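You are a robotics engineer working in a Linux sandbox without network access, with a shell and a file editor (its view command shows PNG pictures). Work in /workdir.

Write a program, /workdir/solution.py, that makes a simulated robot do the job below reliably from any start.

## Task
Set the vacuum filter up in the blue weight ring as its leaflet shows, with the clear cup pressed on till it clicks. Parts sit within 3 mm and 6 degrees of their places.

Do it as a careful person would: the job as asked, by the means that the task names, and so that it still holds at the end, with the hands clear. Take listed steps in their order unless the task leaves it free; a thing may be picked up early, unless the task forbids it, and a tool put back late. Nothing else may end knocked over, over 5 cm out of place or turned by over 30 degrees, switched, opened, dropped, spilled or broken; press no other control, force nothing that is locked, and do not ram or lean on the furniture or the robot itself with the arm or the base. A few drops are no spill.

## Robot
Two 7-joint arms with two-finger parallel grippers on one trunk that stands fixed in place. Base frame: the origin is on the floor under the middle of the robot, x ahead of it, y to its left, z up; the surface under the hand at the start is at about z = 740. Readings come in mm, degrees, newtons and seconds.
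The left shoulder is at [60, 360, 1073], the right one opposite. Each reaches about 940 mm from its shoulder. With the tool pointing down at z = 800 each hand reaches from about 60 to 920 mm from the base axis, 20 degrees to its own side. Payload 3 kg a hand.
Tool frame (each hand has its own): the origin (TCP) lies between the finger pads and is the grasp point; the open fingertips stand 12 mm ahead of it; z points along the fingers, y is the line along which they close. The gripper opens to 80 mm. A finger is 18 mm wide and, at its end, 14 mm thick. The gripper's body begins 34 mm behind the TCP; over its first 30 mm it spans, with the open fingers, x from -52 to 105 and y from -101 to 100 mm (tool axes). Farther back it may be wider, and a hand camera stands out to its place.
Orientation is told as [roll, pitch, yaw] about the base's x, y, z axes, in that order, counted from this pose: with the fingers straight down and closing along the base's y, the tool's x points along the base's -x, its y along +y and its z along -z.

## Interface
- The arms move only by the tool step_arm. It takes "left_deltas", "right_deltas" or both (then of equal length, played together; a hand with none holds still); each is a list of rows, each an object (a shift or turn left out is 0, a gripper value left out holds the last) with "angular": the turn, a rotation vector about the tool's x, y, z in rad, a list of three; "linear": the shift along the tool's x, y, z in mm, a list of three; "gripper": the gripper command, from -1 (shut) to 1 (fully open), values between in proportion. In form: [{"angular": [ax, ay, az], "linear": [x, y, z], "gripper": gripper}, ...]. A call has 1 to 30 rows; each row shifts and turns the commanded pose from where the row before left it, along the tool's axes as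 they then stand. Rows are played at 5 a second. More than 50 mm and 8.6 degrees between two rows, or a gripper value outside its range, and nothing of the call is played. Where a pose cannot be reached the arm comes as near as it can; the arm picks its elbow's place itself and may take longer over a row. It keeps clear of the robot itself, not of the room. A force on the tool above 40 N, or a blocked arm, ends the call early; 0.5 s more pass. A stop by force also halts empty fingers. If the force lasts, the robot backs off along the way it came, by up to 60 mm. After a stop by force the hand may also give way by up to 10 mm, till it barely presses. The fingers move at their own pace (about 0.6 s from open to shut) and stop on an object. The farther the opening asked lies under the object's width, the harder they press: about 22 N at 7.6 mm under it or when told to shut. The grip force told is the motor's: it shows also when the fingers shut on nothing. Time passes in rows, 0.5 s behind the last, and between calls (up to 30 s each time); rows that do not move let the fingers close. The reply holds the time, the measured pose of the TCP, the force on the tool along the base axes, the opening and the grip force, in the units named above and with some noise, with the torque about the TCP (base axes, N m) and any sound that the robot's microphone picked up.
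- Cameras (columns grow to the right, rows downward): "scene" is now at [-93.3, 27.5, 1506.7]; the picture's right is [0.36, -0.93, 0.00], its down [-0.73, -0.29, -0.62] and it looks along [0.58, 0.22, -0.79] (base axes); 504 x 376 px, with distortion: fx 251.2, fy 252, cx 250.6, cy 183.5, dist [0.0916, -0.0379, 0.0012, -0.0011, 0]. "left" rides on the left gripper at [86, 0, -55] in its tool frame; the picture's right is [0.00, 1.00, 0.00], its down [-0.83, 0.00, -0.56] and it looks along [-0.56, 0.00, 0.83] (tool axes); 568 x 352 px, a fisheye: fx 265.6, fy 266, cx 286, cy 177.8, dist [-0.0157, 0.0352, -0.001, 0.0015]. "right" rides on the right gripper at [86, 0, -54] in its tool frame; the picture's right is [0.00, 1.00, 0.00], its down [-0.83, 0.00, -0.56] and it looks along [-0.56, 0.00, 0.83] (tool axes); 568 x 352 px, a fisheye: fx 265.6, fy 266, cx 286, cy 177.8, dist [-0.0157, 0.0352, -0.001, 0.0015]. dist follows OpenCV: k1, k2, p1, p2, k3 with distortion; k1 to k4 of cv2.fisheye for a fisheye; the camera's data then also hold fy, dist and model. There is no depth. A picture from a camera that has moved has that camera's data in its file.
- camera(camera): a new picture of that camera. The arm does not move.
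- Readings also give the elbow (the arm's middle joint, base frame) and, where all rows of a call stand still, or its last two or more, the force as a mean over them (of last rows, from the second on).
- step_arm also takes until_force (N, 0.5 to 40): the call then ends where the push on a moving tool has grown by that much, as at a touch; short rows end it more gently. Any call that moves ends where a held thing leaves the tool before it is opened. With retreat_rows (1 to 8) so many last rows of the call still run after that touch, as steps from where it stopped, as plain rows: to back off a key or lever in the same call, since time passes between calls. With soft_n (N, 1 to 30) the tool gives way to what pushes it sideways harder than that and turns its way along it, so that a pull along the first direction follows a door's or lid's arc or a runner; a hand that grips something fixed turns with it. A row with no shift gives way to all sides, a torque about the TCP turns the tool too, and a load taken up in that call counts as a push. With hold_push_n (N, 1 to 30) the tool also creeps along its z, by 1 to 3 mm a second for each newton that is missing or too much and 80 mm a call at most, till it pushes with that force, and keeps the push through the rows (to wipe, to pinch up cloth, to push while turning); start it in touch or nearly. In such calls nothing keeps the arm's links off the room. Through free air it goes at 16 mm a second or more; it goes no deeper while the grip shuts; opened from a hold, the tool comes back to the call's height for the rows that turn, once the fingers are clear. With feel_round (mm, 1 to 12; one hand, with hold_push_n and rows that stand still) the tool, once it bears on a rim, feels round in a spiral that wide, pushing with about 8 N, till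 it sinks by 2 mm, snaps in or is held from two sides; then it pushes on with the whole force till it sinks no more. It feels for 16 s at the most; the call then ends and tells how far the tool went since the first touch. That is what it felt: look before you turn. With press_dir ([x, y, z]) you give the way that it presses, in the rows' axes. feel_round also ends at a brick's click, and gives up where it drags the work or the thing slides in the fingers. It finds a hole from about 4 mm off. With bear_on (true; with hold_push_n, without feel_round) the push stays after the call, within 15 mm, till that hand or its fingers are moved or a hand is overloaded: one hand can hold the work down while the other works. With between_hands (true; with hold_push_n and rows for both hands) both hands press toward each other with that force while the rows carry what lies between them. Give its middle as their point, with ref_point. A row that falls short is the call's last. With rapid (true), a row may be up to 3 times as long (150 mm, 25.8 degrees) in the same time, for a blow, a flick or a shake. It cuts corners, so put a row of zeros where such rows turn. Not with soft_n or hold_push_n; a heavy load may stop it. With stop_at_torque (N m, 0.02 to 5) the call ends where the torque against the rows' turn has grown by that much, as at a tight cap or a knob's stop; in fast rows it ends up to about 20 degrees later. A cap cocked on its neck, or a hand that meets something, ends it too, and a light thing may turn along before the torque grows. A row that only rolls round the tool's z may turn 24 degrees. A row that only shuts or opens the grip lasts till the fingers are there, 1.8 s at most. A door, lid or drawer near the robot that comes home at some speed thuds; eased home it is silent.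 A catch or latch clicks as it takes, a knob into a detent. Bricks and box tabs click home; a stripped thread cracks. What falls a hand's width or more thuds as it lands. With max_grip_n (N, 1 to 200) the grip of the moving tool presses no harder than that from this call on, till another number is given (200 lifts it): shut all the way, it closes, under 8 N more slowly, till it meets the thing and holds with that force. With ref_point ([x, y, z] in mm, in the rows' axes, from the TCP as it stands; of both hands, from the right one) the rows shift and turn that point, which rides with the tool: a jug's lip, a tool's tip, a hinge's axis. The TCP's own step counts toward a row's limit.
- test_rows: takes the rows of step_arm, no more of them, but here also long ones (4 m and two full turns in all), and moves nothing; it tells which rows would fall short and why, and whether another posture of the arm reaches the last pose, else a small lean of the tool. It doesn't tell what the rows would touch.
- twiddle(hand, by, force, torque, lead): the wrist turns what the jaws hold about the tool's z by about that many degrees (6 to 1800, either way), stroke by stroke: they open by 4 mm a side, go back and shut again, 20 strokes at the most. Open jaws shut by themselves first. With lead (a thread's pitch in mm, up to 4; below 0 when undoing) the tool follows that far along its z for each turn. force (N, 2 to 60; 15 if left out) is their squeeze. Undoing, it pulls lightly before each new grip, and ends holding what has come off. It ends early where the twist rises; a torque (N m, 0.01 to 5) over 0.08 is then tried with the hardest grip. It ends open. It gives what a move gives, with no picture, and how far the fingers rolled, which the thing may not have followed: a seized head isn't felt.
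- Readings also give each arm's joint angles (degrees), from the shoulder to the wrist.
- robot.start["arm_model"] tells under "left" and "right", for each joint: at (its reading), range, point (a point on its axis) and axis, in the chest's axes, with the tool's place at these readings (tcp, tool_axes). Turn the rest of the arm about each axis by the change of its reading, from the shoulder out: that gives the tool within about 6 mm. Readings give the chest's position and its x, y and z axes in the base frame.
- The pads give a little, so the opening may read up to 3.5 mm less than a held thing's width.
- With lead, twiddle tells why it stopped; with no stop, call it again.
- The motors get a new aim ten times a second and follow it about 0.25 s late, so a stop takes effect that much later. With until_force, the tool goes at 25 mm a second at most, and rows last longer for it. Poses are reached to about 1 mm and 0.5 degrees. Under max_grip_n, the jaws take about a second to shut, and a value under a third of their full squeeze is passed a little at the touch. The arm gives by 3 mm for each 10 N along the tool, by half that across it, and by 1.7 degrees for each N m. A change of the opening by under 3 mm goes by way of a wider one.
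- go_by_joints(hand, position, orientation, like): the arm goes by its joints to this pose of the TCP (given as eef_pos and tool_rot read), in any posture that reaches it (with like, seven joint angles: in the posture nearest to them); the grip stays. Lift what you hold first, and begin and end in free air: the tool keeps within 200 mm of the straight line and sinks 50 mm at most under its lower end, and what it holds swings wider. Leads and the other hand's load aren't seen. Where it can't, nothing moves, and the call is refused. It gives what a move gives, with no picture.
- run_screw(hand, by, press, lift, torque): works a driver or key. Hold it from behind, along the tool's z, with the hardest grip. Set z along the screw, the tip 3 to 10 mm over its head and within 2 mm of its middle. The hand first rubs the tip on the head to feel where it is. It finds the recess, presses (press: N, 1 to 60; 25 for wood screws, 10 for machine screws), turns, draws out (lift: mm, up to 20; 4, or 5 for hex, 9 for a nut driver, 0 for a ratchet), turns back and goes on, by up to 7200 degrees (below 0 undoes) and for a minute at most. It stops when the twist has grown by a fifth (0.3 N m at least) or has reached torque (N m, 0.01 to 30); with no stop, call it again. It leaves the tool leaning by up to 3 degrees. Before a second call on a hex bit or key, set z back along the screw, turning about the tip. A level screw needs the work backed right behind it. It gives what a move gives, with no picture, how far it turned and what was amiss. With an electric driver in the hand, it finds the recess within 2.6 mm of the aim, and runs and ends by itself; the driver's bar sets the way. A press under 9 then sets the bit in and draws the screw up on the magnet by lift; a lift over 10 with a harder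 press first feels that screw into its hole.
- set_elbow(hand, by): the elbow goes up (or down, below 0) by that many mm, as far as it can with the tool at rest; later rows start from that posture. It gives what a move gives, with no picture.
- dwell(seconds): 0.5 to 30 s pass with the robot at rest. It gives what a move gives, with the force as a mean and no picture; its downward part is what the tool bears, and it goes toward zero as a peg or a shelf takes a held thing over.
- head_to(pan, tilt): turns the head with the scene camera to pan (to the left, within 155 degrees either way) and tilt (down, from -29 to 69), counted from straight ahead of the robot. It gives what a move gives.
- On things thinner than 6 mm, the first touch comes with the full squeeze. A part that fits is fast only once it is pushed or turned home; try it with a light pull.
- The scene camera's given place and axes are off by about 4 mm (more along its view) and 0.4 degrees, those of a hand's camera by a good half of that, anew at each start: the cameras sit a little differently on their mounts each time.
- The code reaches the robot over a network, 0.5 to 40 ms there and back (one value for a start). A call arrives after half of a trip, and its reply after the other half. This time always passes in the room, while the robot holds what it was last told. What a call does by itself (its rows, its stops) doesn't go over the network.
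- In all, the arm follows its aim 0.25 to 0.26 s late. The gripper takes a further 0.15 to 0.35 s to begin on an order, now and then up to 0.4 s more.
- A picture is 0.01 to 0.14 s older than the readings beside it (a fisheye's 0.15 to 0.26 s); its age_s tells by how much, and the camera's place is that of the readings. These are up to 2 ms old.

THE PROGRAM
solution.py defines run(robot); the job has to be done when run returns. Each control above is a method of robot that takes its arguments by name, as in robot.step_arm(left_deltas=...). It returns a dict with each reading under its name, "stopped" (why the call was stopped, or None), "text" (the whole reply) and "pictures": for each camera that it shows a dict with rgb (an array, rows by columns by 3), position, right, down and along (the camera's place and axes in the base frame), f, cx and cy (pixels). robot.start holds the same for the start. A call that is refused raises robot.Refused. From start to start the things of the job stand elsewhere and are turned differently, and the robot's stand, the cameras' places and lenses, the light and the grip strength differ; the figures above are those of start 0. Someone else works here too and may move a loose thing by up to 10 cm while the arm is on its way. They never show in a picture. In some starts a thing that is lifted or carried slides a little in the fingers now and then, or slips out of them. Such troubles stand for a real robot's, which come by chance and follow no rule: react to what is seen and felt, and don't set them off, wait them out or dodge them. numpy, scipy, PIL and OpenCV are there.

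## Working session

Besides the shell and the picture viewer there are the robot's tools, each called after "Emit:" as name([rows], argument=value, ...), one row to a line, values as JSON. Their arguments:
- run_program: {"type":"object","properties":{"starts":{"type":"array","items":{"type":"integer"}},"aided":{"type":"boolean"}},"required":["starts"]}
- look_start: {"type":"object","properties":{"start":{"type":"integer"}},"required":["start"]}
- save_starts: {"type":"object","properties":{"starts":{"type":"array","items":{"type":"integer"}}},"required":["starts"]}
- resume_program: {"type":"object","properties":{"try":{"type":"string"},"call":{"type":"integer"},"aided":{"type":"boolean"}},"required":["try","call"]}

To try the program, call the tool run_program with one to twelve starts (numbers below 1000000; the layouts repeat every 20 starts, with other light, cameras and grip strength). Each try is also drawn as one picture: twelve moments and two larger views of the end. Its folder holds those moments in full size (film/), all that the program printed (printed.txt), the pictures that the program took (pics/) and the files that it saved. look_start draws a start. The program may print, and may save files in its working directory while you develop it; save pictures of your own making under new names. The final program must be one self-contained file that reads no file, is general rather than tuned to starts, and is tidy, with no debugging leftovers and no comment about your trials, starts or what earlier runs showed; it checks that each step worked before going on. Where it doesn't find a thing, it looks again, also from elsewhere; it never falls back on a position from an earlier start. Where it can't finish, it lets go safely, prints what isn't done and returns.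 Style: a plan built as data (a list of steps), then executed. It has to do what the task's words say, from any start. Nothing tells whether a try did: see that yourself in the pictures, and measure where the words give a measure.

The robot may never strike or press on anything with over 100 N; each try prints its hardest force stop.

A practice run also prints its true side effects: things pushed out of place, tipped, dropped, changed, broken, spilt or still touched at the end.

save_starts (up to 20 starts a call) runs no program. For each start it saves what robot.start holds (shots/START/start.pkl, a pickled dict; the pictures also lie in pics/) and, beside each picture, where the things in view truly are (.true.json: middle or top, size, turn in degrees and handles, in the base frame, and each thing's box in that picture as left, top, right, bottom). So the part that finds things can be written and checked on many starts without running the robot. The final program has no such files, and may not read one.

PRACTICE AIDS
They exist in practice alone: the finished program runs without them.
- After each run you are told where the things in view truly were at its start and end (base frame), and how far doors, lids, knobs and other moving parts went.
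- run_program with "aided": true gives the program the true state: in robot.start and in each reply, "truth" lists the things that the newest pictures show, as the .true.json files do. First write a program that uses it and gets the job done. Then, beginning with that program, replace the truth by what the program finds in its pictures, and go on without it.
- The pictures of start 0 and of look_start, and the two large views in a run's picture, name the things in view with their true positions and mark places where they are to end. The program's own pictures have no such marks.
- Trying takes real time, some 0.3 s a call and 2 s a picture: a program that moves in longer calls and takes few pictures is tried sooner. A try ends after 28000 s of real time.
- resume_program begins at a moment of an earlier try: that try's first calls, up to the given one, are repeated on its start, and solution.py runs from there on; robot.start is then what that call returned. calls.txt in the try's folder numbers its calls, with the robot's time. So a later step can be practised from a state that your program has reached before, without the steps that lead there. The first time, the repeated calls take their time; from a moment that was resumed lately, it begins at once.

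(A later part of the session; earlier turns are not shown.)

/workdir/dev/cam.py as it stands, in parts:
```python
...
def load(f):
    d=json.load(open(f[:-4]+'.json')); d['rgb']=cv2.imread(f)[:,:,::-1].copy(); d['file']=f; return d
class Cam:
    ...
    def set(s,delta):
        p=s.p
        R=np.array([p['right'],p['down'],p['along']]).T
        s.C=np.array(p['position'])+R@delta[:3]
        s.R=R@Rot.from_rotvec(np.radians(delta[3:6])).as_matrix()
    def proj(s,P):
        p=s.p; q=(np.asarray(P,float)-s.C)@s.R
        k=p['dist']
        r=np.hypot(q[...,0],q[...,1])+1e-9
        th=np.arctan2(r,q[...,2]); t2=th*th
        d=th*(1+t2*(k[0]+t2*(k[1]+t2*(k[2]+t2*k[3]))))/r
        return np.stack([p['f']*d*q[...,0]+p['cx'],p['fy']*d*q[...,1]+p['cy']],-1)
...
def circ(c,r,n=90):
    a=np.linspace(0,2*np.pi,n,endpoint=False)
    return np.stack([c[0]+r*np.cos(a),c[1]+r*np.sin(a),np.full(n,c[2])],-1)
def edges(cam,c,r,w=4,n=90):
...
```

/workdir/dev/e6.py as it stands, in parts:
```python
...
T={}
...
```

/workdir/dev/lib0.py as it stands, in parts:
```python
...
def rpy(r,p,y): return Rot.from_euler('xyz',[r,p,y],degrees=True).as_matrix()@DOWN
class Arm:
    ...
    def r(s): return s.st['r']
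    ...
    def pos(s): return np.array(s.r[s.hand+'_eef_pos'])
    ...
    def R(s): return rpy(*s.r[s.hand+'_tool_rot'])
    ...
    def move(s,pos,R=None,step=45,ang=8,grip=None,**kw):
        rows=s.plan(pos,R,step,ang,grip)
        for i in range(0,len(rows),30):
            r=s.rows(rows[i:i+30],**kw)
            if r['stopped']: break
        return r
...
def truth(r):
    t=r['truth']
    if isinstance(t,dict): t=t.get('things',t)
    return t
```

View /workdir/out/a.png

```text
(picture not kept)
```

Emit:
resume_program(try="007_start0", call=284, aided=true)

```text
start 0: the program ran to its end; ended at 365 s after 70 calls; force stops 0; side effects: none; picture: runs/008_start0/film.png
truly, at the start (base frame, mm): flask weight ring middle [508.0, 156.0, 753.0], turned -25.0 degrees; side-arm flask middle [679.0, 49.0, 792.0], turned -92.0 degrees; rubber bung middle [430.0, 353.0, 751.0], turned -78.0 degrees; funnel base middle [625.0, -52.0, 776.0], turned -91.0 degrees; sieve plate middle [547.0, -50.0, 792.0], turned -91.0 degrees; filter disc middle [472.0, -48.0, 793.0], turned -91.0 degrees; funnel lid middle [366.0, 199.0, 753.0], turned 107.0 degrees; funnel cup middle [653.0, 155.0, 774.0], turned 59.0 degrees; exhaust poppet middle [526.0, 430.0, 757.0], turned -90.0 degrees; funnel stand middle [547.0, -50.0, 765.0], turned -91.0 degrees; exhaust cap middle [430.0, 560.0, 755.0], turned -90.0 degrees; pump vane middle [575.0, 430.0, 771.0], turned -90.0 degrees; drive coupling middle [495.0, 540.0, 750.0], turned -90.0 degrees; pump vane middle [622.0, 430.0, 771.0], turned -90.0 degrees; rotor stand middle [600.0, 430.0, 753.0], turned -90.0 degrees; brass thumb nut middle [495.0, 605.0, 748.0], turned -90.0 degrees
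truly, at the end (base frame, mm): flask weight ring middle [508.0, 156.0, 753.0], turned -25.0 degrees; side-arm flask middle [507.0, 154.0, 800.0], turned -92.0 degrees; rubber bung middle [508.0, 156.0, 849.0], turned -76.0 degrees; funnel base middle [508.0, 156.0, 861.0], turned -96.0 degrees; filter disc middle [508.0, 155.0, 891.0], turned -99.0 degrees; funnel lid middle [508.0, 155.0, 956.0], turned 107.0 degrees; funnel cup middle [508.0, 156.0, 916.0], turned 58.0 degrees; shipping label middle [615.0, -300.0, 815.0], turned -90.0 degrees; tails jar middle [520.0, -175.0, 761.0], turned -90.0 degrees; main jar middle [490.0, -255.0, 761.0], turned -90.0 degrees; heads jar middle [490.0, -335.0, 761.0], turned -90.0 degrees; label feeder middle [641.0, -300.0, 777.0], turned -90.0 degrees; cold pack middle [405.0, -290.0, 751.0], turned -90.0 degrees; funnel stand middle [547.0, -51.0, 765.0], turned -92.0 degrees; pump vane middle [575.0, 430.0, 771.0], turned -90.0 degrees; exhaust poppet middle [526.0, 430.0, 757.0], turned -90.0 degrees
[748.0, 852.0])
pull [506.4, 155.0, 935.7] [-0.2, -0.1, -0.1] F [0.1, 0.9, -1.0] gap 48.2 21.9 []
   [506.4, 155.1, 935.5] [-0.2, -0.1, 0.0] F [-0.6, -0.3, -1.8] gap 48.2 22.0 []
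([508.0, 155.0, 920.0], 0, [885.0, 954.0]) ([508.0, 155.0, 865.0], 0, [834.0, 895.0]) ([508.0, 156.0, 849.0], 0, [838.0, 861.0]) ([507.0, 154.0, 800.0], 0, [748.0, 852.0])
pull [506.4, 154.9, 937.6] [-0.2, -0.1, 0.0] F [0.2, 0.4, -1.3] gap 48.2 21.7 []
   [506.4, 154.9, 937.4] [-0.2, -0.1, 0.0] F [0.2, 0.5, -0.5] gap 48.2 21.8 []
([508.0, 155.0, 921.0], 0, [887.0, 956.0]) ([508.0, 155.0, 866.0], 0, [836.0, 897.0]) ([507.0, 156.0, 849.0], 0, [838.0, 861.0]) ([507.0, 154.0, 800.0], 0, [748.0, 852.0])
pull [506.3, 154.6, 939.2] [0.3, 0.1, 0.0] F [0.0, 0.3, -1.7] gap 48.2 22.0 []
   [506.3, 154.6, 939.6] [0.3, 0.1, 0.0] F [0.2, -0.3, -1.6] gap 48.2 22.0 []
([507.0, 155.0, 924.0], 1, [889.0, 958.0]) ([507.0, 156.0, 869.0], 1, [838.0, 899.0]) ([507.0, 156.0, 849.0], 0, [838.0, 861.0]) ([507.0, 154.0, 800.0], 0, [748.0, 852.0])
back [506.6, 155.2, 932.1] [0.2, 0.1, 0.0] F [-0.1, 0.4, 0.4] gap 48.2 22.4 ['stopped in row 13 (right hand): the force on the tool change']
([508.0, 155.0, 916.0], 1, [882.0, 951.0]) ([508.0, 156.0, 861.0], 1, [831.0, 892.0]) ([508.0, 156.0, 849.0], 0, [838.0, 861.0]) ([507.0, 154.0, 800.0], 0, [748.0, 852.0])
funnel lid down [364.5, 198.7, 763.8] [0.0, 0.2, 0.0] F [0.7, 0.1, 0.5] gap 39.5 0.2 []
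grip [364.5, 198.8, 763.9] [0.0, 0.2, 0.0] F [-0.7, -0.1, -0.3] gap 15.1 22.3 []
lifted [364.5, 197.1, 1000.3] [0.2, -0.3, 0.0] F [-0.1, 0.5, -0.4] gap 15.1 22.0 []
([366.0, 197.0, 990.0], 0, [976.0, 1004.0])
over [506.9, 155.6, 1000.1] [-0.1, -0.2, 0.0] F [-0.5, 0.4, -0.1] gap 15.1 22.0 []
([509.0, 156.0, 990.0], 0, [976.0, 1003.0])
touch [506.3, 154.4, 966.9] [0.4, 0.0, 0.0] F [-0.9, 0.4, -0.1] gap 15.1 21.9 ['stopped in row 14 (left hand): the force on the tool changed']
after [506.4, 154.5, 966.9] [0.4, 0.0, 0.0] F [0.2, -0.2, -0.2] gap 15.1 22.1 []
([508.0, 155.0, 957.0], 0, [943.0, 970.0])
push 6 [506.6, 154.2, 966.9] [0.4, 0.0, 0.0] F [-1.0, 0.7, 0.8] gap 15.1 22.3 ['stopped in row 4 (left hand): the force on the tool changed ']
after [506.7, 154.2, 966.9] [0.3, 0.0, 0.0] F [0.6, 0.3, 0.8] gap 15.1 21.9 []
([508.0, 154.0, 957.0], 0, [943.0, 970.0])
open [506.7, 155.3, 966.6] [0.2, 0.5, 0.0] F [-0.2, 0.3, -0.4] gap 39.0 0.1 []
funnel lid ([508.0, 155.0, 956.0], 0, [943.0, 970.0]) ([507.0, 154.0, 800.0], 0, [748.0, 852.0]) ([508.0, 156.0, 861.0], 0, [831.0, 891.0])
```

```bash
cd /workdir; D=$(ls -d runs/008*); head -16 $D/printed.txt; ls $D/pics/*.png | xargs -n1 basename | tr '\n' ' '; tail -1 $D/calls.txt
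```

```text
grip [506.5, 154.9, 931.8] [-0.2, -0.1, -0.1] F [0.3, 0.3, -0.1] gap 48.2 21.9 []
pull [506.4, 154.8, 934.0] [0.3, 0.1, 0.0] F [-0.8, -0.2, -0.8] gap 48.2 21.9 []
   [506.5, 154.8, 933.8] [0.3, 0.1, -0.1] F [-0.3, 0.0, -1.3] gap 48.2 21.6 []
([508.0, 155.0, 918.0], 1, [883.0, 952.0]) ([507.0, 156.0, 863.0], 1, [832.0, 893.0]) ([507.0, 156.0, 849.0], 0, [838.0, 861.0]) ([507.0, 154.0, 800.0], 0, [748.0, 852.0])
pull [506.4, 155.0, 935.7] [-0.2, -0.1, -0.1] F [0.1, 0.9, -1.0] gap 48.2 21.9 []
   [506.4, 155.1, 935.5] [-0.2, -0.1, 0.0] F [-0.6, -0.3, -1.8] gap 48.2 22.0 []
([508.0, 155.0, 920.0], 0, [885.0, 954.0]) ([508.0, 155.0, 865.0], 0, [834.0, 895.0]) ([508.0, 156.0, 849.0], 0, [838.0, 861.0]) ([507.0, 154.0, 800.0], 0, [748.0, 852.0])
pull [506.4, 154.9, 937.6] [-0.2, -0.1, 0.0] F [0.2, 0.4, -1.3] gap 48.2 21.7 []
   [506.4, 154.9, 937.4] [-0.2, -0.1, 0.0] F [0.2, 0.5, -0.5] gap 48.2 21.8 []
([508.0, 155.0, 921.0], 0, [887.0, 956.0]) ([508.0, 155.0, 866.0], 0, [836.0, 897.0]) ([507.0, 156.0, 849.0], 0, [838.0, 861.0]) ([507.0, 154.0, 800.0], 0, [748.0, 852.0])
pull [506.3, 154.6, 939.2] [0.3, 0.1, 0.0] F [0.0, 0.3, -1.7] gap 48.2 22.0 []
   [506.3, 154.6, 939.6] [0.3, 0.1, 0.0] F [0.2, -0.3, -1.6] gap 48.2 22.0 []
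([507.0, 155.0, 924.0], 1, [889.0, 958.0]) ([507.0, 156.0, 869.0], 1, [838.0, 899.0]) ([507.0, 156.0, 849.0], 0, [838.0, 861.0]) ([507.0, 154.0, 800.0], 0, [748.0, 852.0])
back [506.6, 155.2, 932.1] [0.2, 0.1, 0.0] F [-0.1, 0.4, 0.4] gap 48.2 22.4 ['stopped in row 13 (right hand): the force on the tool change']
([508.0, 155.0, 916.0], 1, [882.0, 951.0]) ([508.0, 156.0, 861.0], 1, [831.0, 892.0]) ([508.0, 156.0, 849.0], 0, [838.0, 861.0]) ([507.0, 154.0, 800.0], 0, [748.0, 852.0])
funnel lid down [364.5, 198.7, 763.8] [0.0, 0.2, 0.0] F [0.7, 0.1, 0.5] gap 39.5 0.2 []
322_left.png 328_right.png 331_right.png 334_right.png 338_right.png 340_left.png 343_right.png 354_left.png 367_left.png 373_left.png 384_left.png 388_left.png 391_left.png 396_left.png 354 365.4 s camera
```

```bash
cd /workdir; python3 - <<'E'
import sys,re,glob; sys.path.insert(0,'dev')
from cam import *
from lib0 import rpy
np.set_printoptions(suppress=True,linewidth=150)
F5=sorted(glob.glob('runs/005_start0/pics/*right.png'))[1:]
L=[l for l in open('runs/005_start0/printed.txt') if 'dwell' in l]
for f,l in zip(F5,L):
    p=np.array(eval(re.search(r'pos (\[.*?\])',l)[1])); e=eval(re.search(r'rot (\[.*?\])',l)[1]); R=rpy(*e)
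    d=load(f); Rc=np.array([d['right'],d['down'],d['along']]).T
    print(e,np.round(R.T@(d['position']-p),2),np.round(Rot.from_matrix(R.T@Rc).as_euler('xyz',degrees=True),2),d['age_s'])
E
```

```text
[-0.2, -0.1, -90.1] [ 84.71  -0.73 -53.55] [-34.28  -0.07  90.03] 0.22
[0.2, 9.9, -90.0] [ 84.4   -0.51 -53.18] [-34.33  -0.08  90.09] 0.22
[0.1, 0.1, -44.9] [ 85.37  -1.17 -53.55] [-34.27  -0.14  90.04] 0.219
[0.1, 9.8, -44.9] [ 85.3   -1.19 -53.46] [-34.22  -0.13  90.07] 0.236
[-0.1, 0.3, 0.0] [ 86.48  -1.19 -53.65] [-34.13  -0.07  89.99] 0.215
[0.2, 10.0, 0.1] [ 86.16  -1.18 -53.25] [-34.18  -0.03  90.08] 0.215
[-0.2, -0.1, 44.8] [ 86.95  -0.42 -53.35] [-34.14  -0.01  89.99] 0.237
[0.1, 10.0, 45.0] [ 86.84  -0.4  -53.13] [-34.09  -0.    90.02] 0.215
[0.0, -0.1, 90.1] [ 86.81   0.95 -53.45] [-34.1    0.03  90.07] 0.227
[0.1, 9.9, 90.1] [ 86.31   0.83 -53.05] [-34.1    0.09  90.02] 0.237
[0.0, 0.1, 134.8] [ 85.73   1.19 -53.55] [-34.17   0.15  90.01] 0.216
[0.2, 10.0, 135.2] [ 85.53   1.16 -53.46] [-34.19   0.14  90.03] 0.216
[0.1, -25.0, 90.0] [ 86.89   0.49 -54.31] [-34.12   0.05  90.11] 0.231
[0.1, -25.0, 89.9] [ 87.11   0.52 -54.08] [-34.11   0.1   90.03] 0.218
[0.1, -25.0, 90.0] [ 87.19   0.49 -53.9 ] [-34.11   0.07  90.11] 0.228
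```

```bash
cd /workdir; cat > dev/c4.py <<'E'
import sys,re; sys.path.insert(0,'dev')
from cam import *
from lib0 import rpy
np.set_printoptions(suppress=True,linewidth=150)
F5=sorted(glob.glob('runs/005_start0/pics/*right.png'))[1:]
L=[l for l in open('runs/005_start0/printed.txt') if 'dwell' in l]
M=Rot.from_euler('xyz',[-34.2,0,90],degrees=True).as_matrix(); m=np.array([85.7,0,-53.6])
def mk(f,l):
    p=np.array(eval(re.search(r'pos (\[.*?\])',l)[1])); R=rpy(*eval(re.search(r'rot (\[.*?\])',l)[1]))
    d=load(f); d['position']=p+R@m; d['right'],d['down'],d['along']=(R@M).T
    return Cam(d)
for name,n,lens,zw in [('5',12,0,1),('5',12,1,1),('5 all',15,0,0),('5 all',15,1,0)]:
  cams=[mk(f,l) for f,l in zip(F5[:n],L)]
  x=np.array([0,0,0,0,0,0,508,156,765.5,59.,0,0,0])
  def setc(c,y):
    c.set(y[:6]); c.p['f']=265.6*(1+y[10]/100);c.p['fy']=266*(1+y[10]/100);c.p['cx']=286+y[11];c.p['cy']=177.8+y[12]
  for it,w in enumerate([8,5,3,2,2]):
    obs=[]
    o=x[6:]
    for c in cams:
        setc(c,x); e,nn,ok,g=edges(c,o[:3],o[3],w)
        P=circ(o[:3],o[3]); v=c.C-P; far=(((P-o[:3])*v).sum(1))<0
        obs.append((c,e,nn,ok&far))
    def res(dx,split=False):
        out=[]; y=x+dx; o=y[6:]
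        for c,e,nn,ok in obs:
            setc(c,y)
            out.append(((c.proj(circ(o[:3],o[3]))-e)*nn).sum(1)[ok])
        if split: return out
        return np.concatenate(out+[y[:3]/3,y[3:6]/.3,[(y[8]-765.7)*zw],y[10:]*(.3 if lens else 1000)])
    x=x+least_squares(res,np.zeros(13),loss='soft_l1',f_scale=.3).x
  print(name,lens,np.round(x,2), 'mount',np.round(m+M@x[:3],2))
  print('   ',np.round([np.median(abs(r)) for r in res(0*x,True)],2))
E
python3 dev/c4.py
```

```text
5 0 [  0.42   0.54  -3.8    0.04   0.06  -0.06 507.68 156.55 765.15  60.08   0.    -0.     0.  ] mount [ 87.39   0.42 -57.04]
    [0.14 0.11 0.16 0.1  0.15 0.1  0.17 0.07 0.12 0.09 0.15 0.15]
5 1 [  0.39   0.14  -4.74  -0.02   0.01  -0.06 507.68 156.54 765.56  59.83   0.68  -0.25  -0.44] mount [ 88.25   0.39 -57.6 ]
    [0.14 0.11 0.16 0.1  0.16 0.1  0.17 0.07 0.11 0.1  0.13 0.13]
5 all 0 [  0.71   0.43  -3.44   0.    -0.01  -0.11 507.67 156.54 765.31  59.91   0.     0.     0.  ] mount [ 87.28   0.71 -56.68]
    [0.14 0.1  0.16 0.09 0.16 0.11 0.18 0.09 0.11 0.1  0.15 0.13 0.19 0.11 0.1 ]
5 all 1 [  0.6    0.12  -4.4   -0.02   0.02  -0.1  507.68 156.54 765.52  59.81   0.56   0.03  -0.43] mount [ 88.07   0.6  -57.31]
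    [0.15 0.1  0.14 0.09 0.16 0.11 0.16 0.07 0.11 0.1  0.13 0.13 0.12 0.13 0.12]
```

```bash
cd /workdir; cat > dev/e7.py <<'E'
LOG=[]
def snap(A,tag):
    A.robot.dwell(seconds=.6); r=A.robot.camera(camera=A.hand); A.st['r']=r
    LOG.append(dict(tag=tag,hand=A.hand,pic=r['pictures'][A.hand],pos=r[A.hand+'_eef_pos'],rot=r[A.hand+'_tool_rot'],gap=A.gap,truth=truth(r)))
def run(robot):
    st={'r':robot.start}
    L=Arm(robot,'left',st); R=Arm(robot,'right',st)
    park={'left':[350,500,1080],'right':[350,-500,1080]}
    for A in (L,R):
        A.move([*A.pos[:2],max(A.pos[2],1070)]); A.move(park[A.hand])
    for A,V in ((L,[(380,320),(620,320),(620,40)]),(R,[(380,40),(380,-240),(620,-240)])):
        for v in V: A.move([*v,1070],rpy(0,8,0)); snap(A,'survey')
        A.move(park[A.hand],rpy(0,0,0))
    T={t['name']:t for l in LOG for t in l['truth']}
    ring=np.array(T['flask weight ring']['centre'][:2])
    A=L if ring[1]>0 else R
    sg=1 if A is L else -1
    A.move([*ring,1050],rpy(0,0,0))
    for yaw,z in ((-45,1000),(-45,880),(45,880),(45,1000)):
        A.move([*ring,z],rpy(0,0,yaw)); snap(A,'cal')
    A.move([*ring,1000],rpy(0,0,0))
    for n,z in (('side-arm flask',905),('funnel cup',880),('rubber bung',870),('funnel lid',870),('funnel base',870),('filter disc',870)):
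        c=T[n]['centre'][:2]
        if np.hypot(c[0]-60,c[1]-360*sg)>740: continue
        A.move([*c,900],rpy(0,0,0)); A.move([*c,z],rpy(0,0,0)); snap(A,n)
        A.move([*c,900],rpy(0,0,0))
    pickle.dump(LOG,open('log.pkl','wb'))
E
cat dev/lib0.py dev/e7.py > solution.py; grep -h -o '{"name": "\(slotted rotor\|label feeder\|tails jar\|shipping label\|pump block\|inlet strainer\|main jar\)[^}]*}' shots/*/pics/*.true.json | sed 's/"centre": \[[^]]*\],//; s/"box.*//' | sort -u
```

```text
{"name": "label feeder",  "size": [120.0, 118.0, 75.0], "yaw": -90.0, "tilt": 0, "foot_top_z": [740.0, 815.0], 
{"name": "main jar",  "size": [48.0, 48.0, 42.0], "yaw": -90.0, "tilt": 0, "foot_top_z": [740.0, 782.0], 
{"name": "main jar",  "size": [48.0, 48.0, 42.0], "yaw": -90.0, "tilt": 0, "foot_top_z": [740.0, 782.0]}
{"name": "pump block",  "size": [224.0, 80.0, 69.0], "yaw": -90.0, "tilt": 0, "foot_top_z": [740.0, 809.0], 
{"name": "pump block",  "size": [224.0, 80.0, 69.0], "yaw": -90.0, "tilt": 0, "foot_top_z": [740.0, 809.0]}
{"name": "shipping label",  "size": [76.0, 114.0, 0.0], "yaw": -90.0, "tilt": 0, "foot_top_z": [814.0, 816.0], 
{"name": "shipping label",  "size": [76.0, 114.0, 0.0], "yaw": -90.0, "tilt": 0, "foot_top_z": [814.0, 816.0]}
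{"name": "slotted rotor",  "size": [39.0, 40.0, 72.0], "yaw": -90.0, "tilt": 0, "foot_top_z": [746.0, 818.0], 
{"name": "tails jar",  "size": [48.0, 48.0, 42.0], "yaw": -90.0, "tilt": 0, "foot_top_z": [740.0, 782.0], 
{"name": "tails jar",  "size": [48.0, 48.0, 42.0], "yaw": -90.0, "tilt": 0, "foot_top_z": [740.0, 782.0]}
```

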